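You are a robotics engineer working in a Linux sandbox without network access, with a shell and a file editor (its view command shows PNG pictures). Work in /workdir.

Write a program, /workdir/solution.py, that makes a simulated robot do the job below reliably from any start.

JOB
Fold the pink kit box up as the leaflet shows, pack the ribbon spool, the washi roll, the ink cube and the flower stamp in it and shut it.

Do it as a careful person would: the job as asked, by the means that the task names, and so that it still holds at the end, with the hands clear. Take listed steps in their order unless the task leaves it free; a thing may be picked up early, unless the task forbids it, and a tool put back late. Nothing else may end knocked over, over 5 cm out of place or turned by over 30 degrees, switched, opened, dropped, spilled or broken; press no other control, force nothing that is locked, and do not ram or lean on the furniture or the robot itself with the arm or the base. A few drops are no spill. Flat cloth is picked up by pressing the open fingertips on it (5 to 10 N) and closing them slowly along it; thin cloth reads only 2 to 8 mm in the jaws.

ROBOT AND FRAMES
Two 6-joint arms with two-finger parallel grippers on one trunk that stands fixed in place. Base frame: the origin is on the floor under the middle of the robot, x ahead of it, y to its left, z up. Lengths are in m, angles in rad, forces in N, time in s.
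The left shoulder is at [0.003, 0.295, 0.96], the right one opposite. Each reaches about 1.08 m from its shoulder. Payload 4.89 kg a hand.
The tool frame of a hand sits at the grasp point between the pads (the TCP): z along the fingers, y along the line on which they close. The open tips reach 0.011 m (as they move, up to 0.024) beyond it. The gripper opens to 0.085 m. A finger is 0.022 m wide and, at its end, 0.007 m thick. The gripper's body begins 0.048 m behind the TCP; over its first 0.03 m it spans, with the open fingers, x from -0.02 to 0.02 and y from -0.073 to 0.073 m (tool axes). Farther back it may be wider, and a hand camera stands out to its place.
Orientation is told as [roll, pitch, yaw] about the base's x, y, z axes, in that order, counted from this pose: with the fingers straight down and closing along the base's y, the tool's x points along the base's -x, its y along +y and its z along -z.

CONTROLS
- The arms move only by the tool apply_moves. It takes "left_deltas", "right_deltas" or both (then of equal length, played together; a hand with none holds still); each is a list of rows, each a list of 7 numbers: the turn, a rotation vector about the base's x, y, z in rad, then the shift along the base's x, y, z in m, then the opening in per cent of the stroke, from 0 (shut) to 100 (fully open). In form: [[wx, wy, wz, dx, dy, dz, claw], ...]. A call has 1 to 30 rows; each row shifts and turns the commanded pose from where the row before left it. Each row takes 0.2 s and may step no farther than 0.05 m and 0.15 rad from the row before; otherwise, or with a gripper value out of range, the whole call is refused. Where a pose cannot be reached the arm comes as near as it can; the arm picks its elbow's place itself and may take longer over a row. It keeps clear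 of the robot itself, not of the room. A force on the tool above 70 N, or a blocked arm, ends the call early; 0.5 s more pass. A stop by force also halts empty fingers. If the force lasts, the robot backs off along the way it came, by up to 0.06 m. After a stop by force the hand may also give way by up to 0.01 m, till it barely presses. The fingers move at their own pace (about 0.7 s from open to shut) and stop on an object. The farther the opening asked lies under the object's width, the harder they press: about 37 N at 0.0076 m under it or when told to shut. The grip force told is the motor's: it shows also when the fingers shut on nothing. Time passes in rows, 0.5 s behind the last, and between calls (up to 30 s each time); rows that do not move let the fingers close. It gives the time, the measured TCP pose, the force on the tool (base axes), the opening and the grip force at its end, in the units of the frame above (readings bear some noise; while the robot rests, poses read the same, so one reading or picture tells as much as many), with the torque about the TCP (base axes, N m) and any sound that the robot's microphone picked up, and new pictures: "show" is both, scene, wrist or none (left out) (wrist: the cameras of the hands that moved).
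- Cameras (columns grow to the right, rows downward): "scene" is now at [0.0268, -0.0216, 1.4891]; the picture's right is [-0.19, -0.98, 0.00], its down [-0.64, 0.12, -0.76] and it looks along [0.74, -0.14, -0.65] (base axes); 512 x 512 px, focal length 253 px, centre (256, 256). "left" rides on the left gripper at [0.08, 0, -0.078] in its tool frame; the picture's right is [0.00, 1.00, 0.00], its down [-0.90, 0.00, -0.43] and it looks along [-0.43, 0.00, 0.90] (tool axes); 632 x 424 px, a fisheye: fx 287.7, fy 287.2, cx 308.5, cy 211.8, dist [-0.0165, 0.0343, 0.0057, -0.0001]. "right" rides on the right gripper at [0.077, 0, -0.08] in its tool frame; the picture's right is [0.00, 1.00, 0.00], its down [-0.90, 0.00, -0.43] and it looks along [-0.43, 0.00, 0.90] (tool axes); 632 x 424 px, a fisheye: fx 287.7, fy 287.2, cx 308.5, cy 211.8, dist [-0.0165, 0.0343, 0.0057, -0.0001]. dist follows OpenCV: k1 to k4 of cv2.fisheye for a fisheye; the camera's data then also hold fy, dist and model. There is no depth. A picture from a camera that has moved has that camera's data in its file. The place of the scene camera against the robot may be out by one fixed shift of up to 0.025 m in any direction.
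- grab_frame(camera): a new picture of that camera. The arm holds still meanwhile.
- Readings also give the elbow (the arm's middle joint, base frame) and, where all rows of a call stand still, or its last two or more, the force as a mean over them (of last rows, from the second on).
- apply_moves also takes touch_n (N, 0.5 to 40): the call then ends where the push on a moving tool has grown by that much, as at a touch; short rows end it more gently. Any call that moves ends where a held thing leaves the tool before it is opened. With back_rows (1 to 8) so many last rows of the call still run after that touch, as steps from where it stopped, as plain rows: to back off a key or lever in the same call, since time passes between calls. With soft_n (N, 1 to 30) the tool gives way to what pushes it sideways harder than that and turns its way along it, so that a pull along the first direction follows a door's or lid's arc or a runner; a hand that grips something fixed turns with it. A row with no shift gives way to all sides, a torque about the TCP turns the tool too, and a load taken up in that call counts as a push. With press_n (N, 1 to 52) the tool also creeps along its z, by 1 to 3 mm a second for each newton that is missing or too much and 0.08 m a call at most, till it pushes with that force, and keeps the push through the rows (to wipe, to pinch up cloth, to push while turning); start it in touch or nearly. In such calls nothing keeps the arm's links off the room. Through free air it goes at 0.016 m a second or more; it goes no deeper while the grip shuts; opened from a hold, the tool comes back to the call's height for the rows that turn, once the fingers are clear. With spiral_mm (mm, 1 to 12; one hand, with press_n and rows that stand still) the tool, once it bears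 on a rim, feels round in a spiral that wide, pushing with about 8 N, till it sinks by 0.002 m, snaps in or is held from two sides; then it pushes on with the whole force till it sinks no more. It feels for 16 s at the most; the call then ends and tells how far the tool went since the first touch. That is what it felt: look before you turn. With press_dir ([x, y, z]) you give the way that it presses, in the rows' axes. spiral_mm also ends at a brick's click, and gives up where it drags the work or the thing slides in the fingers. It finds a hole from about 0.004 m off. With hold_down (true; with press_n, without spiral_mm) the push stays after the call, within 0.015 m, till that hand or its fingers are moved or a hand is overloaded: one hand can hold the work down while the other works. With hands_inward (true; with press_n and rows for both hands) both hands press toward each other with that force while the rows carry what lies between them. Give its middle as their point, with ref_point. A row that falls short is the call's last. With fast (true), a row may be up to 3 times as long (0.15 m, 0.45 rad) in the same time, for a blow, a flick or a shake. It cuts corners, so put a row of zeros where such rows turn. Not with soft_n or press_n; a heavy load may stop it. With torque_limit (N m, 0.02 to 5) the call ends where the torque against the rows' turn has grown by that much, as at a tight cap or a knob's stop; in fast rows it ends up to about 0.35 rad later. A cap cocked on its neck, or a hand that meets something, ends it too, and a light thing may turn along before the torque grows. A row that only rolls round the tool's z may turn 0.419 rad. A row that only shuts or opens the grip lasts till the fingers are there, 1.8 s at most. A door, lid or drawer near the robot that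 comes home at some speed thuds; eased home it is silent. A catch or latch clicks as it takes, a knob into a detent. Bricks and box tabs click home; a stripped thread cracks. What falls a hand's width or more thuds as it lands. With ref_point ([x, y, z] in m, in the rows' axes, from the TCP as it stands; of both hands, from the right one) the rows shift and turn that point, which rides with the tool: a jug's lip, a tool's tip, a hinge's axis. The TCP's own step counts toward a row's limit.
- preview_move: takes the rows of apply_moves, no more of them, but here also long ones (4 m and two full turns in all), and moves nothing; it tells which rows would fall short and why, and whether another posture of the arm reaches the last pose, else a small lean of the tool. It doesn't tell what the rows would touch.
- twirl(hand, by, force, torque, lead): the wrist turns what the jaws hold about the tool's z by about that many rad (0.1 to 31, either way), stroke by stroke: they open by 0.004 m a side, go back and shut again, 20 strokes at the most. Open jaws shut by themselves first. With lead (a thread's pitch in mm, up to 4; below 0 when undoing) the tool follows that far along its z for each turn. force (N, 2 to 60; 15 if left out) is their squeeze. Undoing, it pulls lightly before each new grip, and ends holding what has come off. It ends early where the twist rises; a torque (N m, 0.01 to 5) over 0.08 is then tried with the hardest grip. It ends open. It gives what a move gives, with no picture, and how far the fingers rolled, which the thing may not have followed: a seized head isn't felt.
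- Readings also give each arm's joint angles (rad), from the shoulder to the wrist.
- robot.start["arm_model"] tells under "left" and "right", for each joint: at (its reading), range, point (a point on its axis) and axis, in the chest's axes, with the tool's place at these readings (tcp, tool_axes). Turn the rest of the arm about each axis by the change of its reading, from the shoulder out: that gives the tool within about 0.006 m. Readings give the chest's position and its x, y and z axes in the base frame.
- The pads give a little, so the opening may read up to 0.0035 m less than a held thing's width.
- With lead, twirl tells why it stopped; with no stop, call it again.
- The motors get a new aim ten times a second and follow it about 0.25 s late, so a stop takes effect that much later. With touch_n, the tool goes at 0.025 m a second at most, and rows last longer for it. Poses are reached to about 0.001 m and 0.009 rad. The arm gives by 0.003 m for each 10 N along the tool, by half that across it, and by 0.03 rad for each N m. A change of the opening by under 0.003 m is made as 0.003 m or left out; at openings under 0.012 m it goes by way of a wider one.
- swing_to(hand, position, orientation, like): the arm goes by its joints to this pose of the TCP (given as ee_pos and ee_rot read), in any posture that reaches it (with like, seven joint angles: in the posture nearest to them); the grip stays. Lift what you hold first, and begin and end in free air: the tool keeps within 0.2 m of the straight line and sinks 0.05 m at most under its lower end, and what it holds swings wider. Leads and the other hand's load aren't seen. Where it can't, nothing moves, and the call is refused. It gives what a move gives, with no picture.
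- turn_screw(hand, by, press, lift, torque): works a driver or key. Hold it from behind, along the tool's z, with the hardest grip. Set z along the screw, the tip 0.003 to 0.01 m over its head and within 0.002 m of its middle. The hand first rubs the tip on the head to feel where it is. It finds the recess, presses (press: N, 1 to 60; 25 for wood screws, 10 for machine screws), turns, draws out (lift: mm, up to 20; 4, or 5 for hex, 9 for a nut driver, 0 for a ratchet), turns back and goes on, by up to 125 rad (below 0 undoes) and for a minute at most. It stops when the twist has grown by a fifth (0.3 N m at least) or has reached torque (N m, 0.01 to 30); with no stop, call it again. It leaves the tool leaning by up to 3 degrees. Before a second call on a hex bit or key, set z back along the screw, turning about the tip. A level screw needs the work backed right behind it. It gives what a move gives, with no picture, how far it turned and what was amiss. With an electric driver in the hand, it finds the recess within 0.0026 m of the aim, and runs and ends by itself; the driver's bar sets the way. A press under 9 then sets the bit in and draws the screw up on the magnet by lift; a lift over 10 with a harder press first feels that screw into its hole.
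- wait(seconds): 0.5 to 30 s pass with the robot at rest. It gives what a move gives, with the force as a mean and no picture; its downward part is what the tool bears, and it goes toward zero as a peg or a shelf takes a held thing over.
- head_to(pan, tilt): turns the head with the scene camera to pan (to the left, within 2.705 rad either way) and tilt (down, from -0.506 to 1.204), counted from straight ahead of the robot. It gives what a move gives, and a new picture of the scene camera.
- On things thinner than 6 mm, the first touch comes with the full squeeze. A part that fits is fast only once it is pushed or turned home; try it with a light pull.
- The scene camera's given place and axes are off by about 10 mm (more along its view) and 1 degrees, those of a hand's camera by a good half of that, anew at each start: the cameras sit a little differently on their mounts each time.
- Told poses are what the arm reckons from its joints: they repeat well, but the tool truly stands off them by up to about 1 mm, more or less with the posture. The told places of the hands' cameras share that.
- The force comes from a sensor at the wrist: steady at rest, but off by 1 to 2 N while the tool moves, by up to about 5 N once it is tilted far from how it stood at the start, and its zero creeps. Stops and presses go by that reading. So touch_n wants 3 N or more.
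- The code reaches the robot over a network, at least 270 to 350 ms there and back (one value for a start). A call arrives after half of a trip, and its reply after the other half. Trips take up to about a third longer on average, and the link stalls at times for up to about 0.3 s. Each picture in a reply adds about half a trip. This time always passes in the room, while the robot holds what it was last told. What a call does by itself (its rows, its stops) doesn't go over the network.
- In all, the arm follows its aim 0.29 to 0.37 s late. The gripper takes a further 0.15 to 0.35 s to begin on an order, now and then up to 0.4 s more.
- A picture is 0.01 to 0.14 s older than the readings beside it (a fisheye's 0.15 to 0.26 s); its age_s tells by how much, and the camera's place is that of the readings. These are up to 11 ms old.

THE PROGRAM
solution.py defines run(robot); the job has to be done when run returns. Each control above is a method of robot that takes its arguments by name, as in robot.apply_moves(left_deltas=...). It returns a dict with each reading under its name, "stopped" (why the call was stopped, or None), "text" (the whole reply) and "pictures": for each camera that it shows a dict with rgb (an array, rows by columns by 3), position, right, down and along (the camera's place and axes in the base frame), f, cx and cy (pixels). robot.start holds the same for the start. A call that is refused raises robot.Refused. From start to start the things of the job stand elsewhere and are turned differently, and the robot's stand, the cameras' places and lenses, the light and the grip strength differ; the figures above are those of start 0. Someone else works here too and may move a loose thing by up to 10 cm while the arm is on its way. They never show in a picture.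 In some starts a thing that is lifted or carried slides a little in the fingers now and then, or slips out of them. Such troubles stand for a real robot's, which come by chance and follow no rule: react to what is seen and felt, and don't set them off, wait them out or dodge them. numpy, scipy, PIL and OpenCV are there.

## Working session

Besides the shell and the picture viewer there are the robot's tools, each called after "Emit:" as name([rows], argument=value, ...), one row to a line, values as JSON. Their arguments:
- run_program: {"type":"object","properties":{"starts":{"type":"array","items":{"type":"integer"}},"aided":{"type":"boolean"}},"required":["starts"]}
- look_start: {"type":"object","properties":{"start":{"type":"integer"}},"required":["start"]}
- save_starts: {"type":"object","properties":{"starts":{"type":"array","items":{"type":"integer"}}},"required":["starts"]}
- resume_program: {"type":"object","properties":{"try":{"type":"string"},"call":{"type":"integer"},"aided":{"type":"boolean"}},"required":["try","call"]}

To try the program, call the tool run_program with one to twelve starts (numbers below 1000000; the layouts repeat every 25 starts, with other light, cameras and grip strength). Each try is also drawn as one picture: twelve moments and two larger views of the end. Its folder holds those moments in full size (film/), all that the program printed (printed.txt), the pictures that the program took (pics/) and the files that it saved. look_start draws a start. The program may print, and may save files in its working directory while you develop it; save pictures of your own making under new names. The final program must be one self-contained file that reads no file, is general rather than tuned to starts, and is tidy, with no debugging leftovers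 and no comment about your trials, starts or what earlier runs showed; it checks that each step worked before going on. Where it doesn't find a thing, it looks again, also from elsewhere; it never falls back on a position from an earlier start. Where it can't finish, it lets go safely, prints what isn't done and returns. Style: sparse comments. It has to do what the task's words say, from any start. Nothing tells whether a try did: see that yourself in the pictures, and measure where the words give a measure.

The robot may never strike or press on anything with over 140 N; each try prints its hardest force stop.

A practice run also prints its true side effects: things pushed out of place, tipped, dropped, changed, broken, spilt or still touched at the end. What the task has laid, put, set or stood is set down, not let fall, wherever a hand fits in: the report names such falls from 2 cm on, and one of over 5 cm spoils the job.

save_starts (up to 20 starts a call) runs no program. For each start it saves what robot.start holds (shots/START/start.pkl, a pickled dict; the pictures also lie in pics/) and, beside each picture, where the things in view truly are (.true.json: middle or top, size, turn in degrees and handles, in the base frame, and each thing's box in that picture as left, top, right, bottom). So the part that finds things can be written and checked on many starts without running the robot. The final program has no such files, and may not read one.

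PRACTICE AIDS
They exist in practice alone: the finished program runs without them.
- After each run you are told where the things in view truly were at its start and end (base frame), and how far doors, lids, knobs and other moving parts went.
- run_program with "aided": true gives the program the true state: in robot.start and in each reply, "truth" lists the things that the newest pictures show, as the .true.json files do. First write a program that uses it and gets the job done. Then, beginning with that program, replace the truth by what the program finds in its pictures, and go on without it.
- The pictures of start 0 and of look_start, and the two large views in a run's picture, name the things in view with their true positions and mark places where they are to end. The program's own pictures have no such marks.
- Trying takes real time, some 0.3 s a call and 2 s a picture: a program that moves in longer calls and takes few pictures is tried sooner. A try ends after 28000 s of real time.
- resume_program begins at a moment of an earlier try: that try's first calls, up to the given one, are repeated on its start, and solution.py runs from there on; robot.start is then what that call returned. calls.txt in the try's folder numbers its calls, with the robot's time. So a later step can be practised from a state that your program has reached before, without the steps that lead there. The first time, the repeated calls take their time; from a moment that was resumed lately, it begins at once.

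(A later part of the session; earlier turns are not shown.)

Emit:
run_program(starts=[519,502,503,505,506,511,513,514,516,517,518,520])

```text
start 519: the program ran to its end; ended at 912 s after 317 calls; force stops 0; side effects: none; picture: runs/036_start519/film.png
truly, at the start (base frame, m): pink kit box middle [0.769, 0.025, 0.741], turned -27.0 degrees; ribbon spool middle [0.847, -0.28, 0.754], turned -20.0 degrees; pink kit box inside top [0.77, 0.026, 0.743], turned -27.0 degrees; washi roll middle [0.917, -0.309, 0.752], turned -20.0 degrees; ink cube middle [0.814, -0.359, 0.754], turned -25.0 degrees; flower stamp middle [0.883, -0.388, 0.754], turned -25.0 degrees; pink kit box left front ear middle [0.633, -0.009, 0.741], turned to -0.0 degrees (shut 90.0, open 0.0); pink kit box left side middle [0.675, 0.073, 0.741], turned to -0.0 degrees (shut 90.0, open 0.0); pink kit box left back ear middle [0.717, 0.153, 0.741], turned to 0.0 degrees (shut 90.0, open 0.0); pink kit box front wall middle [0.727, -0.056, 0.741], turned to -0.0 degrees (shut 90.0, open 0.0); pink kit box wall top middle [0.714, -0.08, 0.741], turned to -0.0 degrees (shut 90.0, open 0.0); pink kit box inner wall middle [0.702, -0.104, 0.741], turned to -0.0 degrees (shut 90.0, open 0.0); pink kit box back wall middle [0.811, 0.105, 0.741], turned to -0.0 degrees (shut 90.0, open 0.0); pink kit box left lid wing middle [0.767, 0.227, 0.741], turned to 0.0 degrees (shut 90.0, open 0.0)
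truly, at the end (base frame, m): pink kit box inside top [0.725, -0.011, 0.743], turned 1.0 degrees; pink kit box wall top middle [0.726, -0.076, 0.79], turned to 90.3 degrees (shut 90.0, open 0.0); pink kit box front wall middle [0.726, -0.079, 0.766], turned to 89.4 degrees (shut 90.0, open 0.0); pink kit box left side middle [0.644, -0.014, 0.766], turned to 89.7 degrees (shut 90.0, open 0.0); pink kit box inner wall middle [0.726, -0.072, 0.766], turned to 88.9 degrees (shut 90.0, open 0.0); pink kit box left lid wing middle [0.649, -0.009, 0.771], turned to 91.4 degrees (shut 90.0, open 0.0); pink kit box lid flap middle [0.726, -0.068, 0.768], turned to 86.2 degrees (shut 90.0, open 0.0); pink kit box back wall middle [0.724, 0.055, 0.766], turned to 87.4 degrees (shut 90.0, open 0.0); pink kit box lid middle [0.725, -0.005, 0.788], turned to 93.5 degrees (shut 90.0, open 0.0); goods tray middle [0.866, -0.334, 0.746], turned -22.0 degrees
truly, parts that move: pink kit box left front ear turns from 90 (shut) to 0 (open) degrees: -0 at the start, -8.3 to 149.7 on the way, 89.6 at the end; pink kit box left side turns from 90 (shut) to 0 (open) degrees: -0 at the start, -0 to 138.5 on the way, 89.7 at the end; pink kit box left back ear turns from 90 (shut) to 0 (open) degrees: 0 at the start, -8.3 to 146.3 on the way, 89.4 at the end; pink kit box front wall turns from 90 (shut) to 0 (open) degrees: -0 at the start, -7.7 to 91.5 on the way, 89.4 at the end; pink kit box wall top turns from 90 (shut) to 0 (open) degrees: -0 at the start, -0.3 to 98 on the way, 90.3 at the end; pink kit box inner wall turns from 90 (shut) to 0 (open) degrees: -0 at the start, -0 to 109.2 on the way, 88.9 at the end; pink kit box back wall turns from 90 (shut) to 0 (open) degrees: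 -0 at the start, -6.6 to 90.5 on the way, 87.4 at the end; pink kit box left lid wing turns from 90 (shut) to 0 (open) degrees: 0 at the start, 0 to 154.8 on the way, 91.4 at the end

start 502: the program ran to its end; ended at 888 s after 298 calls; force stops 0; side effects: none; picture: runs/036_start502/film.png
truly, at the start (base frame, m): pink kit box middle [0.82, -0.044, 0.741], turned 25.0 degrees; ribbon spool middle [0.836, -0.37, 0.754], turned -23.0 degrees; pink kit box inside top [0.819, -0.042, 0.743], turned 25.0 degrees; washi roll middle [0.905, -0.402, 0.752], turned -23.0 degrees; ink cube middle [0.799, -0.447, 0.754], turned -28.0 degrees; flower stamp middle [0.866, -0.479, 0.754], turned -28.0 degrees; pink kit box left lid wing middle [0.658, 0.078, 0.741], turned to 0.0 degrees (shut 90.0, open 0.0); pink kit box left back ear middle [0.686, -0.007, 0.741], turned to 0.0 degrees (shut 90.0, open 0.0); pink kit box lid middle [0.745, 0.116, 0.741], turned to -0.0 degrees (shut 90.0, open 0.0); pink kit box left side middle [0.724, -0.089, 0.741], turned to -0.0 degrees (shut 90.0, open 0.0); pink kit box lid flap middle [0.71, 0.189, 0.741], turned to 0.0 degrees (shut 90.0, open 0.0); pink kit box back wall middle [0.781, 0.039, 0.741], turned to -0.0 degrees (shut 90.0, open 0.0); pink kit box left front ear middle [0.764, -0.172, 0.741], turned to -0.0 degrees (shut 90.0, open 0.0); pink kit box right lid wing middle [0.829, 0.159, 0.741], turned to 0.0 degrees (shut 90.0, open 0.0); door middle [0.05, -0.622, 0.999], turned to 0.0 degrees (shut 0.0, open 100.0); pink kit box right back ear middle [0.877, 0.083, 0.741], turned to 0.0 degrees (shut 90.0, open 0.0)
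truly, at the end (base frame, m): pink kit box inside top [0.743, -0.017, 0.743], turned -13.0 degrees; pink kit box wall top middle [0.728, -0.08, 0.79], turned to 89.5 degrees (shut 90.0, open 0.0); pink kit box front wall middle [0.728, -0.083, 0.766], turned to 89.4 degrees (shut 90.0, open 0.0); pink kit box inner wall middle [0.729, -0.076, 0.766], turned to 89.7 degrees (shut 90.0, open 0.0); pink kit box lid flap middle [0.73, -0.072, 0.77], turned to 87.0 degrees (shut 90.0, open 0.0); pink kit box left lid wing middle [0.669, 0.003, 0.772], turned to 91.0 degrees (shut 90.0, open 0.0); pink kit box left side middle [0.663, 0.0, 0.766], turned to 89.6 degrees (shut 90.0, open 0.0); pink kit box back wall middle [0.758, 0.048, 0.766], turned to 87.4 degrees (shut 90.0, open 0.0); pink kit box lid middle [0.744, -0.011, 0.79], turned to 92.5 degrees (shut 90.0, open 0.0); goods tray middle [0.853, -0.426, 0.746], turned -25.0 degrees
truly, parts that move: pink kit box left lid wing turns from 90 (shut) to 0 (open) degrees: 0 at the start, 0 to 154.1 on the way, 91 at the end; pink kit box left back ear turns from 90 (shut) to 0 (open) degrees: 0 at the start, -9.4 to 147.1 on the way, 89.4 at the end; pink kit box lid turns from 90 (shut) to 0 (open) degrees: -0 at the start, -0.1 to 92.6 on the way, 92.5 at the end; pink kit box left side turns from 90 (shut) to 0 (open) degrees: -0 at the start, -0 to 139.1 on the way, 89.6 at the end; pink kit box lid flap turns from 90 (shut) to 0 (open) degrees: 0 at the start, 0 to 129.3 on the way, 87 at the end; pink kit box back wall turns from 90 (shut) to 0 (open) degrees: -0 at the start, -0.5 to 90.5 on the way, 87.4 at the end; pink kit box left front ear turns from 90 (shut) to 0 (open) degrees: -0 at the start,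 -9.5 to 148.2 on the way, 89.6 at the end; pink kit box right lid wing turns from 90 (shut) to 0 (open) degrees: 0 at the start, 0 to 152.4 on the way, 89.9 at the end

start 503: the program ran to its end; ended at 867 s after 295 calls; force stops 0; side effects: none; picture: runs/036_start503/film.png
truly, at the start (base frame, m): pink kit box middle [0.798, -0.074, 0.741], turned 26.0 degrees; ribbon spool middle [0.883, -0.41, 0.754], turned -138.0 degrees; pink kit box inside top [0.797, -0.072, 0.743], turned 26.0 degrees; washi roll middle [0.824, -0.458, 0.752], turned -138.0 degrees; ink cube middle [0.828, -0.343, 0.754], turned -143.0 degrees; flower stamp middle [0.771, -0.39, 0.754], turned -143.0 degrees; pink kit box left lid wing middle [0.633, 0.044, 0.741], turned to 0.0 degrees (shut 90.0, open 0.0); pink kit box lid flap middle [0.683, 0.157, 0.741], turned to -0.0 degrees (shut 90.0, open 0.0); pink kit box lid middle [0.72, 0.084, 0.741], turned to -0.0 degrees (shut 90.0, open 0.0); pink kit box left back ear middle [0.664, -0.04, 0.741], turned to 0.0 degrees (shut 90.0, open 0.0); pink kit box back wall middle [0.758, 0.008, 0.741], turned to -0.0 degrees (shut 90.0, open 0.0); pink kit box right lid wing middle [0.803, 0.129, 0.741], turned to 0.0 degrees (shut 90.0, open 0.0); goods tray middle [0.826, -0.401, 0.746], turned -140.0 degrees; pink kit box left side middle [0.704, -0.121, 0.741], turned to -0.0 degrees (shut 90.0, open 0.0); pink kit box left front ear middle [0.745, -0.203, 0.741], turned to -0.0 degrees (shut 90.0, open 0.0); pink kit box right back ear middle [0.852, 0.054, 0.741], turned to 0.0 degrees (shut 90.0, open 0.0)
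truly, at the end (base frame, m): pink kit box inside top [0.741, -0.013, 0.743], turned -11.0 degrees; pink kit box wall top middle [0.728, -0.077, 0.79], turned to 89.3 degrees (shut 90.0, open 0.0); pink kit box front wall middle [0.727, -0.081, 0.766], turned to 89.4 degrees (shut 90.0, open 0.0); pink kit box inner wall middle [0.729, -0.074, 0.766], turned to 89.9 degrees (shut 90.0, open 0.0); pink kit box lid flap middle [0.73, -0.069, 0.771], turned to 87.2 degrees (shut 90.0, open 0.0); pink kit box left lid wing middle [0.666, 0.004, 0.772], turned to 89.8 degrees (shut 90.0, open 0.0); pink kit box left side middle [0.66, 0.001, 0.766], turned to 89.5 degrees (shut 90.0, open 0.0); pink kit box back wall middle [0.754, 0.051, 0.766], turned to 87.3 degrees (shut 90.0, open 0.0); goods tray middle [0.826, -0.401, 0.746], turned -140.0 degrees; pink kit box lid middle [0.742, -0.008, 0.79], turned to 92.3 degrees (shut 90.0, open 0.0)
truly, parts that move: pink kit box left lid wing turns from 90 (shut) to 0 (open) degrees: 0 at the start, 0 to 152.3 on the way, 89.8 at the end; pink kit box lid flap turns from 90 (shut) to 0 (open) degrees: -0 at the start, -0 to 132.3 on the way, 87.2 at the end; pink kit box lid turns from 90 (shut) to 0 (open) degrees: -0 at the start, -0.2 to 92.6 on the way, 92.3 at the end; pink kit box left back ear turns from 90 (shut) to 0 (open) degrees: 0 at the start, -7.9 to 152.1 on the way, 89.4 at the end; pink kit box back wall turns from 90 (shut) to 0 (open) degrees: -0 at the start, -6.7 to 90.5 on the way, 87.3 at the end; pink kit box right lid wing turns from 90 (shut) to 0 (open) degrees: 0 at the start, 0 to 151.6 on the way, 89.3 at the end; pink kit box left side turns from 90 (shut) to 0 (open) degrees: -0 at the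 start, -0 to 138.4 on the way, 89.5 at the end; pink kit box left front ear turns from 90 (shut) to 0 (open) degrees: -0 at the start, -8 to 148.4 on the way, 89.6 at the end

start 505: the program ran to its end; ended at 931 s after 324 calls; force stops 0; side effects: none; picture: runs/036_start505/film.png
truly, at the start (base frame, m): pink kit box middle [0.772, -0.118, 0.741], turned 23.0 degrees; ribbon spool middle [0.919, -0.426, 0.754], turned -173.0 degrees; pink kit box inside top [0.771, -0.116, 0.743], turned 23.0 degrees; washi roll middle [0.843, -0.433, 0.752], turned -173.0 degrees; ink cube middle [0.911, -0.34, 0.754], turned -178.0 degrees; flower stamp middle [0.838, -0.347, 0.754], turned -178.0 degrees; pink kit box left lid wing middle [0.614, 0.009, 0.741], turned to 0.0 degrees (shut 90.0, open 0.0); pink kit box lid flap middle [0.67, 0.118, 0.741], turned to 0.0 degrees (shut 90.0, open 0.0); pink kit box lid middle [0.702, 0.044, 0.741], turned to -0.0 degrees (shut 90.0, open 0.0); pink kit box left back ear middle [0.639, -0.077, 0.741], turned to 0.0 degrees (shut 90.0, open 0.0); pink kit box back wall middle [0.736, -0.034, 0.741], turned to -0.0 degrees (shut 90.0, open 0.0); pink kit box right lid wing middle [0.788, 0.084, 0.741], turned to 0.0 degrees (shut 90.0, open 0.0); pink kit box left side middle [0.675, -0.16, 0.741], turned to -0.0 degrees (shut 90.0, open 0.0); pink kit box left front ear middle [0.712, -0.244, 0.741], turned to -0.0 degrees (shut 90.0, open 0.0); pink kit box right back ear middle [0.833, 0.007, 0.741], turned to 0.0 degrees (shut 90.0, open 0.0); pink kit box right side middle [0.869, -0.076, 0.741], turned to -0.0 degrees (shut 90.0, open 0.0)
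truly, at the end (base frame, m): pink kit box inside top [0.737, 0.006, 0.743], turned 1.0 degrees; pink kit box wall top middle [0.738, -0.059, 0.79], turned to 89.3 degrees (shut 90.0, open 0.0); pink kit box left lid wing middle [0.66, 0.007, 0.772], turned to 89.9 degrees (shut 90.0, open 0.0); pink kit box back wall middle [0.736, 0.072, 0.766], turned to 87.4 degrees (shut 90.0, open 0.0); pink kit box left side middle [0.656, 0.003, 0.766], turned to 89.6 degrees (shut 90.0, open 0.0); pink kit box front wall middle [0.738, -0.063, 0.766], turned to 89.4 degrees (shut 90.0, open 0.0); pink kit box inner wall middle [0.738, -0.056, 0.766], turned to 89.8 degrees (shut 90.0, open 0.0); pink kit box lid flap middle [0.738, -0.051, 0.77], turned to 86.9 degrees (shut 90.0, open 0.0); pink kit box lid middle [0.737, 0.011, 0.789], turned to 92.7 degrees (shut 90.0, open 0.0)
truly, parts that move: pink kit box left lid wing turns from 90 (shut) to 0 (open) degrees: 0 at the start, 0 to 151.9 on the way, 89.9 at the end; pink kit box lid flap turns from 90 (shut) to 0 (open) degrees: 0 at the start, 0 to 126.7 on the way, 86.9 at the end; pink kit box lid turns from 90 (shut) to 0 (open) degrees: -0 at the start, -0.3 to 92.7 on the way, 92.7 at the end; pink kit box left back ear turns from 90 (shut) to 0 (open) degrees: 0 at the start, -6.6 to 147.1 on the way, 89.4 at the end; pink kit box back wall turns from 90 (shut) to 0 (open) degrees: -0 at the start, -0.6 to 90.5 on the way, 87.4 at the end; pink kit box right lid wing turns from 90 (shut) to 0 (open) degrees: 0 at the start, 0 to 152.2 on the way, 89.8 at the end; pink kit box left side turns from 90 (shut) to 0 (open) degrees: -0 at the start, -0 to 137.7 on the way, 89.6 at the end; pink kit box left front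 ear turns from 90 (shut) to 0 (open) degrees: -0 at the start, -6.6 to 147.5 on the way, 89.6 at the end

start 506: the program ran to its end; ended at 470 s after 171 calls; force stops 0; side effects: none; picture: runs/036_start506/film.png
truly, at the start (base frame, m): pink kit box middle [0.765, -0.106, 0.741], turned -47.0 degrees; ribbon spool middle [0.739, -0.364, 0.754], turned -72.0 degrees; pink kit box inside top [0.766, -0.105, 0.743], turned -47.0 degrees; washi roll middle [0.759, -0.437, 0.752], turned -72.0 degrees; ink cube middle [0.656, -0.387, 0.754], turned -77.0 degrees; flower stamp middle [0.676, -0.458, 0.754], turned -77.0 degrees; pink kit box left front ear middle [0.626, -0.092, 0.741], turned to -0.0 degrees (shut 90.0, open 0.0); pink kit box left side middle [0.693, -0.029, 0.741], turned to -0.0 degrees (shut 90.0, open 0.0); pink kit box left back ear middle [0.759, 0.033, 0.741], turned to 0.0 degrees (shut 90.0, open 0.0); pink kit box front wall middle [0.699, -0.168, 0.741], turned to -0.0 degrees (shut 90.0, open 0.0); pink kit box wall top middle [0.679, -0.186, 0.741], turned to -0.0 degrees (shut 90.0, open 0.0); pink kit box inner wall middle [0.659, -0.205, 0.741], turned to 0.0 degrees (shut 90.0, open 0.0); goods tray middle [0.708, -0.412, 0.746], turned -74.0 degrees; pink kit box back wall middle [0.831, -0.044, 0.741], turned to -0.0 degrees (shut 90.0, open 0.0); pink kit box left lid wing middle [0.831, 0.086, 0.741], turned to 0.0 degrees (shut 90.0, open 0.0)
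truly, at the end (base frame, m): pink kit box middle [0.764, -0.102, 0.741], turned -49.0 degrees; ribbon spool middle [0.739, -0.364, 0.754], turned -72.0 degrees; pink kit box inside top [0.766, -0.1, 0.743], turned -49.0 degrees; washi roll middle [0.759, -0.437, 0.752], turned -72.0 degrees; ink cube middle [0.656, -0.387, 0.754], turned -77.0 degrees; flower stamp middle [0.676, -0.458, 0.754], turned -77.0 degrees; goods tray middle [0.708, -0.412, 0.746], turned -74.0 degrees; pink kit box wall top middle [0.717, -0.144, 0.79], turned to 90.6 degrees (shut 90.0, open 0.0); pink kit box front wall middle [0.714, -0.146, 0.766], turned to 89.4 degrees (shut 90.0, open 0.0); pink kit box inner wall middle [0.72, -0.141, 0.766], turned to 88.6 degrees (shut 90.0, open 0.0); pink kit box left front ear middle [0.682, -0.104, 0.766], turned to 89.6 degrees (shut 90.0, open 0.0); pink kit box right side middle [0.818, -0.163, 0.766], turned to 89.3 degrees (shut 90.0, open 0.0); pink kit box left side middle [0.71, -0.04, 0.766], turned to 89.3 degrees (shut 90.0, open 0.0); pink kit box left back ear middle [0.777, -0.017, 0.766], turned to 85.0 degrees (shut 90.0, open 0.0); pink kit box left lid wing middle [0.836, 0.088, 0.742], turned to 0.2 degrees (shut 90.0, open 0.0)
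truly, parts that move: pink kit box left front ear turns from 90 (shut) to 0 (open) degrees: -0 at the start, -7.7 to 152 on the way, 89.6 at the end; pink kit box left side turns from 90 (shut) to 0 (open) degrees: -0 at the start, -0 to 138.2 on the way, 89.3 at the end; pink kit box left back ear turns from 90 (shut) to 0 (open) degrees: 0 at the start, -7.6 to 145.4 on the way, 85 at the end; pink kit box front wall turns from 90 (shut) to 0 (open) degrees: -0 at the start, -6.8 to 91.6 on the way, 89.4 at the end; pink kit box wall top turns from 90 (shut) to 0 (open) degrees: -0 at the start, -0.3 to 97.5 on the way, 90.6 at the end; pink kit box inner wall turns from 90 (shut) to 0 (open) degrees: 0 at the start, 0 to 109.9 on the way, 88.6 at the end; pink kit box back wall turns from 90 (shut) to 0 (open) degrees: -0 at the start, -7.8 to 1.8 on the way, 0 at the end; pink kit box left lid wing turns from 90 (shut) to 0 (open) degrees: 0 at the start, 0 to 0.2 on the way, 0.2 at the end
Stopped: it went wrong time and again. Not done: fold the back wall; fold a wing of the lid; fold a wing of the lid; fold the lid's flap; stand the box upright; pack the goods; tuck the flap in and shut the lid.

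start 511: the program ran to its end; ended at 550 s after 177 calls; force stops 0; side effects: none; picture: runs/036_start511/film.png
truly, at the start (base frame, m): pink kit box middle [0.816, -0.057, 0.741], turned 9.0 degrees; ribbon spool middle [0.731, -0.533, 0.754], turned 139.0 degrees; pink kit box inside top [0.815, -0.055, 0.743], turned 9.0 degrees; washi roll middle [0.676, -0.481, 0.752], turned 139.0 degrees; ink cube middle [0.79, -0.471, 0.754], turned 134.0 degrees; flower stamp middle [0.737, -0.42, 0.754], turned 134.0 degrees; pink kit box left back ear middle [0.697, 0.016, 0.741], turned to 0.0 degrees (shut 90.0, open 0.0); pink kit box left lid wing middle [0.694, 0.105, 0.741], turned to 0.0 degrees (shut 90.0, open 0.0); pink kit box left side middle [0.711, -0.073, 0.741], turned to -0.0 degrees (shut 90.0, open 0.0); pink kit box lid middle [0.788, 0.117, 0.741], turned to -0.0 degrees (shut 90.0, open 0.0); pink kit box back wall middle [0.801, 0.033, 0.741], turned to -0.0 degrees (shut 90.0, open 0.0); pink kit box lid flap middle [0.775, 0.197, 0.741], turned to 0.0 degrees (shut 90.0, open 0.0); pink kit box left front ear middle [0.726, -0.165, 0.741], turned to -0.0 degrees (shut 90.0, open 0.0)
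truly, at the end (base frame, m): pink kit box middle [0.698, 0.026, 0.785], turned -13.0 degrees; ribbon spool middle [0.731, -0.533, 0.754], turned 139.0 degrees; pink kit box inside top [0.698, 0.028, 0.785], turned -13.0 degrees; washi roll middle [0.676, -0.481, 0.752], turned 139.0 degrees; ink cube middle [0.79, -0.471, 0.754], turned 134.0 degrees; flower stamp middle [0.737, -0.42, 0.754], turned 134.0 degrees; pink kit box left lid wing middle [0.643, 0.206, 0.742], turned to 0.3 degrees (shut 90.0, open 0.0); pink kit box left side middle [0.622, 0.06, 0.803], turned to 89.6 degrees (shut 90.0, open 0.0); pink kit box left back ear middle [0.66, 0.102, 0.761], turned to 85.8 degrees (shut 90.0, open 0.0); pink kit box lid middle [0.735, 0.181, 0.742], turned to -0.1 degrees (shut 90.0, open 0.0); pink kit box lid flap middle [0.754, 0.26, 0.742], turned to 0.1 degrees (shut 90.0, open 0.0); pink kit box front wall middle [0.69, -0.008, 0.847], turned to 89.4 degrees (shut 90.0, open 0.0); pink kit box wall top middle [0.694, 0.01, 0.863], turned to 90.2 degrees (shut 90.0, open 0.0); pink kit box back wall middle [0.715, 0.098, 0.742], turned to 41.0 degrees (shut 90.0, open 0.0); pink kit box right front ear middle [0.742, -0.018, 0.845], turned to 89.6 degrees (shut 90.0, open 0.0); goods tray middle [0.733, -0.476, 0.746], turned 136.0 degrees
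truly, parts that move: pink kit box left back ear turns from 90 (shut) to 0 (open) degrees: 0 at the start, -12.5 to 146.3 on the way, 85.8 at the end; pink kit box left lid wing turns from 90 (shut) to 0 (open) degrees: 0 at the start, 0 to 0.3 on the way, 0.3 at the end; pink kit box left side turns from 90 (shut) to 0 (open) degrees: -0 at the start, -0 to 140.5 on the way, 89.6 at the end; pink kit box lid turns from 90 (shut) to 0 (open) degrees: -0 at the start, -0.1 to 0.4 on the way, -0.1 at the end; pink kit box back wall turns from 90 (shut) to 0 (open) degrees: -0 at the start, -0.1 to 88.1 on the way, 41 at the end; pink kit box lid flap turns from 90 (shut) to 0 (open) degrees: 0 at the start, 0 to 0.1 on the way, 0.1 at the end; pink kit box left front ear turns from 90 (shut) to 0 (open) degrees: -0 at the start, -12.5 to 148.5 on the way, 89.6 at the end; pink kit box inner wall turns from 90 (shut) to 0 (open) degrees: 0 at the start, 0 to 108.6 on the way, 88.9 at the end
Stopped: it went wrong time and again. Not done: fold a wing of the lid; fold a wing of the lid; fold the lid's flap; stand the box upright; pack the goods; tuck the flap in and shut the lid.

start 513: the program ran to its end; ended at 875 s after 298 calls; force stops 0; side effects: none; picture: runs/036_start513/film.png
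truly, at the start (base frame, m): pink kit box middle [0.778, -0.013, 0.741], turned -136.0 degrees; ribbon spool middle [0.881, -0.339, 0.754], turned 15.0 degrees; pink kit box inside top [0.779, -0.014, 0.743], turned -136.0 degrees; washi roll middle [0.955, -0.323, 0.752], turned 15.0 degrees; ink cube middle [0.899, -0.423, 0.754], turned 10.0 degrees; flower stamp middle [0.972, -0.408, 0.754], turned 10.0 degrees; pink kit box right front ear middle [0.637, -0.021, 0.741], turned to -0.0 degrees (shut 90.0, open 0.0); pink kit box inner wall middle [0.676, 0.091, 0.741], turned to 0.0 degrees (shut 90.0, open 0.0); pink kit box wall top middle [0.695, 0.071, 0.741], turned to -0.0 degrees (shut 90.0, open 0.0); pink kit box front wall middle [0.714, 0.052, 0.741], turned to -0.0 degrees (shut 90.0, open 0.0); pink kit box right side middle [0.702, -0.087, 0.741], turned to -0.0 degrees (shut 90.0, open 0.0); pink kit box left front ear middle [0.788, 0.127, 0.741], turned to -0.0 degrees (shut 90.0, open 0.0); pink kit box right back ear middle [0.765, -0.151, 0.741], turned to 0.0 degrees (shut 90.0, open 0.0); pink kit box left side middle [0.853, 0.061, 0.741], turned to -0.0 degrees (shut 90.0, open 0.0)
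truly, at the end (base frame, m): pink kit box middle [0.722, 0.02, 0.741], turned -156.0 degrees; pink kit box wall top middle [0.696, 0.078, 0.79], turned to 89.7 degrees (shut 90.0, open 0.0); pink kit box front wall middle [0.694, 0.081, 0.766], turned to 89.4 degrees (shut 90.0, open 0.0); pink kit box inner wall middle [0.697, 0.075, 0.766], turned to 89.5 degrees (shut 90.0, open 0.0); pink kit box lid flap middle [0.699, 0.071, 0.769], turned to 86.7 degrees (shut 90.0, open 0.0); pink kit box right back ear middle [0.698, -0.06, 0.766], turned to 89.4 degrees (shut 90.0, open 0.0); pink kit box right lid wing middle [0.653, -0.015, 0.771], turned to 89.3 degrees (shut 90.0, open 0.0); pink kit box right side middle [0.647, -0.013, 0.766], turned to 89.9 degrees (shut 90.0, open 0.0); pink kit box lid middle [0.725, 0.014, 0.789], turned to 92.9 degrees (shut 90.0, open 0.0); pink kit box left lid wing middle [0.793, 0.048, 0.771], turned to 92.0 degrees (shut 90.0, open 0.0); pink kit box left side middle [0.796, 0.054, 0.766], turned to 89.6 degrees (shut 90.0, open 0.0); pink kit box left back ear middle [0.798, -0.015, 0.766], turned to 89.4 degrees (shut 90.0, open 0.0)
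truly, parts that move: pink kit box right front ear turns from 90 (shut) to 0 (open) degrees: -0 at the start, -7.5 to 151.2 on the way, 89.6 at the end; pink kit box inner wall turns from 90 (shut) to 0 (open) degrees: 0 at the start, 0 to 109.4 on the way, 89.5 at the end; pink kit box wall top turns from 90 (shut) to 0 (open) degrees: -0 at the start, -0.2 to 98.3 on the way, 89.7 at the end; pink kit box front wall turns from 90 (shut) to 0 (open) degrees: -0 at the start, -1.4 to 91.5 on the way, 89.4 at the end; pink kit box right side turns from 90 (shut) to 0 (open) degrees: -0 at the start, -0 to 138.1 on the way, 89.9 at the end; pink kit box left front ear turns from 90 (shut) to 0 (open) degrees: -0 at the start, -5.1 to 148.2 on the way, 89.6 at the end; pink kit box right back ear turns from 90 (shut) to 0 (open) degrees: 0 at the start, -7.5 to 147.1 on the way, 89.4 at the end; pink kit box left side turns from 90 (shut) to 0 (open) degrees: -0 at the start, -0 to 137 on the way, 89.6 at the end

start 514: the program ran to its end; ended at 866 s after 304 calls; force stops 0; side effects: none; picture: runs/036_start514/film.png
truly, at the start (base frame, m): pink kit box middle [0.814, -0.035, 0.741], turned 4.0 degrees; ribbon spool middle [0.747, -0.372, 0.754], turned 115.0 degrees; pink kit box inside top [0.814, -0.034, 0.743], turned 4.0 degrees; washi roll middle [0.718, -0.302, 0.752], turned 115.0 degrees; ink cube middle [0.826, -0.339, 0.754], turned 110.0 degrees; flower stamp middle [0.798, -0.27, 0.754], turned 110.0 degrees; pink kit box left back ear middle [0.702, 0.047, 0.741], turned to 0.0 degrees (shut 90.0, open 0.0); pink kit box left lid wing middle [0.706, 0.136, 0.741], turned to 0.0 degrees (shut 90.0, open 0.0);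 pink kit box left side middle [0.709, -0.043, 0.741], turned to -0.0 degrees (shut 90.0, open 0.0); pink kit box lid middle [0.801, 0.141, 0.741], turned to -0.0 degrees (shut 90.0, open 0.0); pink kit box back wall middle [0.807, 0.055, 0.741], turned to -0.0 degrees (shut 90.0, open 0.0); pink kit box left front ear middle [0.716, -0.135, 0.741], turned to -0.0 degrees (shut 90.0, open 0.0); pink kit box lid flap middle [0.795, 0.221, 0.741], turned to 0.0 degrees (shut 90.0, open 0.0); door middle [0.05, -0.622, 0.999], turned to 0.0 degrees (shut 0.0, open 100.0)
truly, at the end (base frame, m): pink kit box inside top [0.743, 0.049, 0.743], turned -12.0 degrees; pink kit box left lid wing middle [0.669, 0.067, 0.772], turned to 91.4 degrees (shut 90.0, open 0.0); pink kit box left side middle [0.663, 0.064, 0.766], turned to 89.9 degrees (shut 90.0, open 0.0); goods tray middle [0.769, -0.32, 0.746], turned 112.0 degrees; pink kit box back wall middle [0.757, 0.113, 0.766], turned to 87.3 degrees (shut 90.0, open 0.0); pink kit box wall top middle [0.73, -0.015, 0.79], turned to 89.9 degrees (shut 90.0, open 0.0); pink kit box lid middle [0.744, 0.054, 0.79], turned to 92.3 degrees (shut 90.0, open 0.0); pink kit box front wall middle [0.729, -0.018, 0.766], turned to 89.4 degrees (shut 90.0, open 0.0); pink kit box inner wall middle [0.731, -0.011, 0.766], turned to 89.3 degrees (shut 90.0, open 0.0); pink kit box lid flap middle [0.732, -0.007, 0.771], turned to 87.3 degrees (shut 90.0, open 0.0)
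truly, parts that move: pink kit box left back ear turns from 90 (shut) to 0 (open) degrees: 0 at the start, -6.5 to 151.7 on the way, 89.4 at the end; pink kit box left lid wing turns from 90 (shut) to 0 (open) degrees: 0 at the start, 0 to 154.8 on the way, 91.4 at the end; pink kit box left side turns from 90 (shut) to 0 (open) degrees: -0 at the start, -0 to 137.7 on the way, 89.9 at the end; pink kit box lid turns from 90 (shut) to 0 (open) degrees: -0 at the start, -0.2 to 92.6 on the way, 92.3 at the end; pink kit box back wall turns from 90 (shut) to 0 (open) degrees: -0 at the start, -0.3 to 90.5 on the way, 87.3 at the end; pink kit box left front ear turns from 90 (shut) to 0 (open) degrees: -0 at the start, -6.6 to 146.8 on the way, 89.6 at the end; pink kit box lid flap turns from 90 (shut) to 0 (open) degrees: 0 at the start, 0 to 133.9 on the way, 87.3 at the end; door turns from 0 (shut) to 100 (open) degrees: 0 at the start, 0 to 0 on the way, 0 at the end

start 516: the program ran to its end; ended at 493 s after 169 calls; force stops 0; side effects: none; picture: runs/036_start516/film.png
truly, at the start (base frame, m): pink kit box middle [0.744, -0.14, 0.741], turned -11.0 degrees; ribbon spool middle [0.822, -0.528, 0.754], turned -139.0 degrees; pink kit box inside top [0.744, -0.138, 0.743], turned -11.0 degrees; washi roll middle [0.763, -0.575, 0.752], turned -139.0 degrees; ink cube middle [0.769, -0.461, 0.754], turned -144.0 degrees; flower stamp middle [0.711, -0.507, 0.754], turned -144.0 degrees; pink kit box left back ear middle [0.658, -0.031, 0.741], turned to 0.0 degrees (shut 90.0, open 0.0); pink kit box left side middle [0.64, -0.119, 0.741], turned to -0.0 degrees (shut 90.0, open 0.0); pink kit box left lid wing middle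 [0.686, 0.055, 0.741], turned to 0.0 degrees (shut 90.0, open 0.0); pink kit box left front ear middle [0.622, -0.21, 0.741], turned to -0.0 degrees (shut 90.0, open 0.0); pink kit box back wall middle [0.762, -0.051, 0.741], turned to -0.0 degrees (shut 90.0, open 0.0); pink kit box lid middle [0.779, 0.033, 0.741], turned to -0.0 degrees (shut 90.0, open 0.0); pink kit box front wall middle [0.726, -0.229, 0.741], turned to -0.0 degrees (shut 90.0, open 0.0); pink kit box wall top middle [0.72, -0.256, 0.741], turned to -0.0 degrees (shut 90.0, open 0.0); pink kit box inner wall middle [0.715, -0.282, 0.741], turned to 0.0 degrees (shut 90.0, open 0.0); pink kit box lid flap middle [0.795, 0.112, 0.741], turned to 0.0 degrees (shut 90.0, open 0.0)
truly, at the end (base frame, m): pink kit box middle [0.745, -0.119, 0.741], turned -14.0 degrees; ribbon spool middle [0.822, -0.528, 0.754], turned -139.0 degrees; pink kit box inside top [0.746, -0.118, 0.743], turned -14.0 degrees; washi roll middle [0.763, -0.575, 0.752], turned -139.0 degrees; ink cube middle [0.769, -0.461, 0.754], turned -144.0 degrees; flower stamp middle [0.711, -0.507, 0.754], turned -144.0 degrees; pink kit box wall top middle [0.73, -0.181, 0.79], turned to 89.9 degrees (shut 90.0, open 0.0); pink kit box left lid wing middle [0.696, 0.077, 0.753], turned to 0.3 degrees (shut 90.0, open 0.0); pink kit box front wall middle [0.729, -0.184, 0.766], turned to 89.4 degrees (shut 90.0, open 0.0); pink kit box inner wall middle [0.731, -0.177, 0.766], turned to 89.2 degrees (shut 90.0, open 0.0); pink kit box left side middle [0.666, -0.1, 0.766], turned to 89.9 degrees (shut 90.0, open 0.0); goods tray middle [0.766, -0.518, 0.746], turned -142.0 degrees; pink kit box lid flap middle [0.806, 0.13,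 0.761], turned to 0.2 degrees (shut 90.0, open 0.0); pink kit box left back ear middle [0.708, -0.044, 0.765], turned to 87.8 degrees (shut 90.0, open 0.0); pink kit box lid middle [0.787, 0.051, 0.753], turned to -0.2 degrees (shut 90.0, open 0.0); pink kit box right side middle [0.825, -0.139, 0.766], turned to 89.2 degrees (shut 90.0, open 0.0)
truly, parts that move: pink kit box left back ear turns from 90 (shut) to 0 (open) degrees: 0 at the start, -14.4 to 150.4 on the way, 87.8 at the end; pink kit box left side turns from 90 (shut) to 0 (open) degrees: -0 at the start, -0 to 141.5 on the way, 89.9 at the end; pink kit box left lid wing turns from 90 (shut) to 0 (open) degrees: 0 at the start, 0 to 0.3 on the way, 0.3 at the end; pink kit box left front ear turns from 90 (shut) to 0 (open) degrees: -0 at the start, -14.5 to 149.4 on the way, 89.6 at the end; pink kit box back wall turns from 90 (shut) to 0 (open) degrees: -0 at the start, -2.1 to 6 on the way, 6 at the end; pink kit box lid turns from 90 (shut) to 0 (open) degrees: -0 at the start, -0.2 to 1.6 on the way, -0.2 at the end; pink kit box front wall turns from 90 (shut) to 0 (open) degrees: -0 at the start, -0.1 to 93.1 on the way, 89.4 at the end; pink kit box wall top turns from 90 (shut) to 0 (open) degrees: -0 at the start, -0.7 to 97.2 on the way, 89.9 at the end
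Stopped: the box cannot be made out in the pictures. Not done: fold the back wall; fold a wing of the lid; fold a wing of the lid; fold the lid's flap; stand the box upright; pack the goods; tuck the flap in and shut the lid.

start 517: the program ran to its end; ended at 564 s after 182 calls; force stops 0; side effects: none; picture: runs/036_start517/film.png
truly, at the start (base frame, m): pink kit box middle [0.838, -0.164, 0.741], turned 17.0 degrees; ribbon spool middle [0.753, -0.528, 0.754], turned 123.0 degrees; pink kit box inside top [0.837, -0.163, 0.743], turned 17.0 degrees; washi roll middle [0.715, -0.463, 0.752], turned 123.0 degrees; ink cube middle [0.828, -0.485, 0.754], turned 118.0 degrees; flower stamp middle [0.79, -0.421, 0.754], turned 118.0 degrees; pink kit box left lid wing middle [0.695, -0.02, 0.741], turned to 0.0 degrees (shut 90.0, open 0.0); pink kit box left back ear middle [0.711, -0.108, 0.741], turned to 0.0 degrees (shut 90.0, open 0.0); pink kit box left side middle [0.736, -0.194, 0.741], turned to -0.0 degrees (shut 90.0, open 0.0); pink kit box lid middle [0.787, 0.005, 0.741], turned to -0.0 degrees (shut 90.0, open 0.0); pink kit box lid flap middle [0.764, 0.082, 0.741], turned to 0.0 degrees (shut 90.0, open 0.0); pink kit box back wall middle [0.812, -0.077, 0.741], turned to -0.0 degrees (shut 90.0, open 0.0); pink kit box left front ear middle [0.763, -0.283, 0.741], turned to -0.0 degrees (shut 90.0, open 0.0); goods tray middle [0.771, -0.474, 0.746], turned 120.0 degrees; pink kit box right lid wing middle [0.877, 0.035, 0.741], turned to 0.0 degrees (shut 90.0, open 0.0)
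truly, at the end (base frame, m): pink kit box middle [0.702, 0.009, 0.784], turned -13.0 degrees; ribbon spool middle [0.753, -0.528, 0.754], turned 123.0 degrees; pink kit box inside top [0.702, 0.012, 0.784], turned -13.0 degrees; washi roll middle [0.715, -0.463, 0.752], turned 123.0 degrees; ink cube middle [0.828, -0.485, 0.754], turned 118.0 degrees; flower stamp middle [0.79, -0.421, 0.754], turned 118.0 degrees; pink kit box left lid wing middle [0.647, 0.191, 0.742], turned to 0.2 degrees (shut 90.0, open 0.0); pink kit box left side middle [0.626, 0.043, 0.803], turned to 89.8 degrees (shut 90.0, open 0.0); pink kit box left back ear middle [0.664, 0.086, 0.761], turned to 85.8 degrees (shut 90.0, open 0.0); pink kit box front wall middle [0.694, -0.026, 0.846], turned to 89.4 degrees (shut 90.0, open 0.0); pink kit box lid flap middle [0.758, 0.245, 0.742], turned to 0.0 degrees (shut 90.0, open 0.0); pink kit box inner wall middle [0.695, -0.02, 0.841], turned to 88.2 degrees (shut 90.0, open 0.0); pink kit box lid middle [0.739, 0.166, 0.742], turned to -0.1 degrees (shut 90.0, open 0.0); pink kit box wall top middle [0.698, -0.008, 0.862], turned to 91.0 degrees (shut 90.0, open 0.0); pink kit box right front ear middle [0.745, -0.035, 0.843], turned to 89.6 degrees (shut 90.0, open 0.0); pink kit box back wall middle [0.719, 0.083, 0.742], turned to 39.9 degrees (shut 90.0, open 0.0)
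truly, parts that move: pink kit box left lid wing turns from 90 (shut) to 0 (open) degrees: 0 at the start, 0 to 0.3 on the way, 0.2 at the end; pink kit box left back ear turns from 90 (shut) to 0 (open) degrees: 0 at the start, -8.2 to 146.5 on the way, 85.8 at the end; pink kit box left side turns from 90 (shut) to 0 (open) degrees: -0 at the start, -0 to 138.5 on the way, 89.8 at the end; pink kit box lid turns from 90 (shut) to 0 (open) degrees: -0 at the start, -0.2 to 0.5 on the way, -0.1 at the end; pink kit box lid flap turns from 90 (shut) to 0 (open) degrees: 0 at the start, 0 to 0.1 on the way, 0 at the end; pink kit box back wall turns from 90 (shut) to 0 (open) degrees: -0 at the start, -0.5 to 86.3 on the way, 39.9 at the end; pink kit box left front ear turns from 90 (shut) to 0 (open) degrees: -0 at the start, -8.2 to 149.7 on the way, 89.6 at the end; pink kit box right lid wing turns from 90 (shut) to 0 (open) degrees: 0 at the start, 0 to 0.3 on the way, 0.3 at the end
Stopped: it went wrong time and again. Not done: fold a wing of the lid; fold a wing of the lid; fold the lid's flap; stand the box upright; pack the goods; tuck the flap in and shut the lid.

start 518: the program ran to its end; ended at 883 s after 302 calls; force stops 0; side effects: none; picture: runs/036_start518/film.png
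truly, at the start (base frame, m): pink kit box middle [0.833, -0.022, 0.741], turned 35.0 degrees; ribbon spool middle [0.873, -0.342, 0.754], turned -129.0 degrees; pink kit box inside top [0.832, -0.021, 0.743], turned 35.0 degrees; washi roll middle [0.823, -0.399, 0.752], turned -129.0 degrees; ink cube middle [0.809, -0.285, 0.754], turned -134.0 degrees; flower stamp middle [0.76, -0.34, 0.754], turned -134.0 degrees; pink kit box left lid wing middle [0.652, 0.07, 0.741], turned to 0.0 degrees (shut 90.0, open 0.0); pink kit box left back ear middle [0.695, -0.009, 0.741], turned to 0.0 degrees (shut 90.0, open 0.0); pink kit box lid middle [0.731, 0.122, 0.741], turned to -0.0 degrees (shut 90.0, open 0.0); pink kit box back wall middle [0.781, 0.052, 0.741], turned to -0.0 degrees (shut 90.0, open 0.0); pink kit box left side middle [0.747, -0.083, 0.741], turned to -0.0 degrees (shut 90.0, open 0.0); pink kit box lid flap middle [0.685, 0.188, 0.741], turned to 0.0 degrees (shut 90.0, open 0.0); pink kit box right lid wing middle [0.807, 0.179, 0.741], turned to 0.0 degrees (shut 90.0, open 0.0); pink kit box left front ear middle [0.8, -0.158, 0.741], turned to -0.0 degrees (shut 90.0, open 0.0); pink kit box right back ear middle [0.867, 0.112, 0.741], turned to 0.0 degrees (shut 90.0, open 0.0); pink kit box front wall middle [0.885, -0.096, 0.741], turned to -0.0 degrees (shut 90.0, open 0.0)
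truly, at the end (base frame, m): pink kit box inside top [0.739, 0.007, 0.743], turned -12.0 degrees; pink kit box left lid wing middle [0.666, 0.026, 0.772], turned to 94.0 degrees (shut 90.0, open 0.0); pink kit box wall top middle [0.726, -0.056, 0.79], turned to 89.5 degrees (shut 90.0, open 0.0); pink kit box left side middle [0.659, 0.023, 0.766], turned to 89.9 degrees (shut 90.0, open 0.0); pink kit box front wall middle [0.725, -0.06, 0.766], turned to 89.4 degrees (shut 90.0, open 0.0); pink kit box inner wall middle [0.726, -0.053, 0.766], turned to 89.6 degrees (shut 90.0, open 0.0); pink kit box lid flap middle [0.727, -0.048, 0.77], turned to 87.0 degrees (shut 90.0, open 0.0); pink kit box back wall middle [0.753, 0.072, 0.766], turned to 87.4 degrees (shut 90.0, open 0.0); goods tray middle [0.816, -0.342, 0.746], turned -132.0 degrees; pink kit box lid middle [0.741, 0.013, 0.79], turned to 92.6 degrees (shut 90.0, open 0.0)
truly, parts that move: pink kit box left lid wing turns from 90 (shut) to 0 (open) degrees: 0 at the start, 0 to 158.9 on the way, 94 at the end; pink kit box left back ear turns from 90 (shut) to 0 (open) degrees: 0 at the start, -9.3 to 150.4 on the way, 89.4 at the end; pink kit box lid turns from 90 (shut) to 0 (open) degrees: -0 at the start, -0.1 to 92.8 on the way, 92.6 at the end; pink kit box back wall turns from 90 (shut) to 0 (open) degrees: -0 at the start, -5.7 to 90.6 on the way, 87.4 at the end; pink kit box left side turns from 90 (shut) to 0 (open) degrees: -0 at the start, -0 to 139 on the way, 89.9 at the end; pink kit box lid flap turns from 90 (shut) to 0 (open) degrees: 0 at the start, 0 to 137.7 on the way, 87 at the end; pink kit box right lid wing turns from 90 (shut) to 0 (open) degrees: 0 at the start, 0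 to 157.3 on the way, 93 at the end; pink kit box left front ear turns from 90 (shut) to 0 (open) degrees: -0 at the start, -9.3 to 149.2 on the way, 89.6 at the end

start 520: the program ran to its end; ended at 873 s after 311 calls; force stops 0; side effects: none; picture: runs/036_start520/film.png
truly, at the start (base frame, m): pink kit box middle [0.817, -0.006, 0.741], turned -15.0 degrees; ribbon spool middle [0.902, -0.388, 0.754], turned -133.0 degrees; pink kit box inside top [0.817, -0.004, 0.743], turned -15.0 degrees; washi roll middle [0.847, -0.441, 0.752], turned -133.0 degrees; ink cube middle [0.842, -0.326, 0.754], turned -139.0 degrees; flower stamp middle [0.789, -0.377, 0.754], turned -139.0 degrees; pink kit box left back ear middle [0.739, 0.109, 0.741], turned to 0.0 degrees (shut 90.0, open 0.0); pink kit box left side middle [0.715, 0.022, 0.741], turned to -0.0 degrees (shut 90.0, open 0.0); pink kit box left front ear middle [0.691, -0.067, 0.741], turned to -0.0 degrees (shut 90.0, open 0.0); pink kit box left lid wing middle [0.773, 0.192, 0.741], turned to 0.0 degrees (shut 90.0, open 0.0); pink kit box back wall middle [0.841, 0.082, 0.741], turned to -0.0 degrees (shut 90.0, open 0.0); pink kit box lid middle [0.863, 0.164, 0.741], turned to -0.0 degrees (shut 90.0, open 0.0); pink kit box front wall middle [0.793, -0.094, 0.741], turned to -0.0 degrees (shut 90.0, open 0.0); pink kit box wall top middle [0.786, -0.12, 0.741], turned to -0.0 degrees (shut 90.0, open 0.0); pink kit box inner wall middle [0.778, -0.146, 0.741], turned to 0.0 degrees (shut 90.0, open 0.0); pink kit box lid flap middle [0.885, 0.242, 0.741], turned to 0.0 degrees (shut 90.0, open 0.0)
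truly, at the end (base frame, m): pink kit box inside top [0.742, -0.007, 0.743], turned -12.0 degrees; pink kit box wall top middle [0.728, -0.071, 0.79], turned to 89.6 degrees (shut 90.0, open 0.0); pink kit box front wall middle [0.727, -0.074, 0.766], turned to 89.4 degrees (shut 90.0, open 0.0); pink kit box left lid wing middle [0.668, 0.011, 0.773], turned to 93.1 degrees (shut 90.0, open 0.0); pink kit box lid flap middle [0.73, -0.063, 0.772], turned to 87.8 degrees (shut 90.0, open 0.0); pink kit box inner wall middle [0.729, -0.067, 0.766], turned to 89.5 degrees (shut 90.0, open 0.0); pink kit box left side middle [0.661, 0.008, 0.766], turned to 89.6 degrees (shut 90.0, open 0.0); pink kit box back wall middle [0.756, 0.057, 0.766], turned to 87.3 degrees (shut 90.0, open 0.0); pink kit box lid middle [0.743, -0.002, 0.791], turned to 91.7 degrees (shut 90.0, open 0.0); goods tray middle [0.845, -0.383, 0.746], turned -136.0 degrees
truly, parts that move: pink kit box left back ear turns from 90 (shut) to 0 (open) degrees: 0 at the start, -10.7 to 151.7 on the way, 89.4 at the end; pink kit box left side turns from 90 (shut) to 0 (open) degrees: -0 at the start, -0 to 139.7 on the way, 89.6 at the end; pink kit box left front ear turns from 90 (shut) to 0 (open) degrees: -0 at the start, -10.7 to 150 on the way, 89.6 at the end; pink kit box left lid wing turns from 90 (shut) to 0 (open) degrees: 0 at the start, 0 to 157.5 on the way, 93.1 at the end; pink kit box back wall turns from 90 (shut) to 0 (open) degrees: -0 at the start, -6.9 to 90.5 on the way, 87.3 at the end; pink kit box lid turns from 90 (shut) to 0 (open) degrees: -0 at the start, -0.1 to 92.3 on the way, 91.7 at the end; pink kit box front wall turns from 90 (shut) to 0 (open) degrees: -0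 at the start, -5.9 to 91.3 on the way, 89.4 at the end; pink kit box wall top turns from 90 (shut) to 0 (open) degrees: -0 at the start, -0.3 to 98.4 on the way, 89.6 at the end
```

```bash
cd /workdir; ls runs/036_start506; head -3 runs/036_start506/calls.txt | cut -c1-300; for s in 506 516; do echo == $s; tail -45 runs/036_start$s/calls.txt | cut -c1-150; done; cat shots.py
```

```text
calls.txt
film
film.png
pics
printed.txt
solution.py
1 0.5 s grab_frame
2 3.2 s apply_moves
3 8.4 s apply_moves
== 506
127 368.7 s apply_moves
128 370.2 s apply_moves
129 371.8 s apply_moves
130 373.8 s apply_moves
131 375.9 s apply_moves
132 378.7 s apply_moves
133 380.9 s apply_moves
134 383.7 s apply_moves
135 384.9 s apply_moves
136 387.2 s apply_moves
137 389.5 s apply_moves
138 391.2 s apply_moves
139 396.6 s apply_moves
140 399.0 s apply_moves
141 401.0 s apply_moves
142 403.0 s apply_moves
143 403.2 s grab_frame
144 405.9 s apply_moves
145 410.1 s apply_moves
146 414.6 s apply_moves
147 414.8 s grab_frame
148 418.2 s apply_moves
149 421.4 s apply_moves
150 421.7 s grab_frame
151 425.5 s apply_moves
152 425.8 s grab_frame
153 428.9 s apply_moves
154 432.2 s apply_moves
155 432.5 s grab_frame
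156 436.2 s apply_moves
157 436.5 s grab_frame
158 439.9 s apply_moves
159 443.1 s apply_moves
160 443.4 s grab_frame
161 447.1 s apply_moves
162 447.4 s grab_frame
163 450.8 s apply_moves
164 454.0 s apply_moves
165 454.3 s grab_frame
166 458.9 s apply_moves
167 459.1 s grab_frame
168 462.3 s apply_moves
169 465.6 s apply_moves
170 465.8 s grab_frame
171 470.3 s apply_moves
== 516
125 365.0 s apply_moves
126 367.7 s apply_moves
127 369.9 s apply_moves
128 372.6 s apply_moves
129 374.9 s apply_moves
130 375.3 s grab_frame
131 380.5 s apply_moves
132 384.6 s apply_moves
133 387.6 s apply_moves
134 389.2 s apply_moves
135 390.9 s apply_moves
136 392.5 s apply_moves
137 394.1 s apply_moves
138 396.1 s apply_moves
139 398.3 s apply_moves
140 402.1 s apply_moves
141 403.7 s apply_moves
142 405.3 s apply_moves
143 407.6 s apply_moves
144 410.1 s apply_moves
145 414.9 s apply_moves
146 417.4 s apply_moves
147 419.4 s apply_moves
148 421.5 s apply_moves
149 422.0 s grab_frame
150 424.7 s apply_moves
151 428.7 s apply_moves
152 434.2 s apply_moves
153 434.6 s grab_frame
154 438.8 s apply_moves
155 442.2 s apply_moves
156 445.4 s apply_moves
157 455.4 s wait
158 459.1 s apply_moves
159 461.9 s apply_moves
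160 465.3 s apply_moves
161 465.7 s grab_frame
162 471.6 s apply_moves
163 475.2 s apply_moves
164 475.6 s grab_frame
165 482.0 s apply_moves
166 482.4 s grab_frame
167 486.7 s apply_moves
168 487.1 s grab_frame
169 492.9 s apply_moves
import sys,pickle,cv2,numpy as np
cols,sc=int(sys.argv[1]),float(sys.argv[2]); ims=[]
for a in sys.argv[3:]:
    run,ns=a.split(':')
    for n in ns.split(','):
        name,p,*_=pickle.load(open(f'runs/{run}/v/{int(n):03d}.pkl','rb')); im=cv2.imdecode(p['rgb'],1)[:,:,::-1]
        im=cv2.resize(im,(int(632*sc),int(424*sc)),interpolation=cv2.INTER_AREA); cv2.putText(im,f'{run[-3:]} #{n} {name}',(4,14),0,.45,(0,255,255),1); ims.append(im)
while len(ims)%cols: ims.append(ims[0]*0)
cv2.imwrite('v.png',np.vstack([np.hstack(ims[i:i+cols]) for i in range(0,len(ims),cols)]))
```

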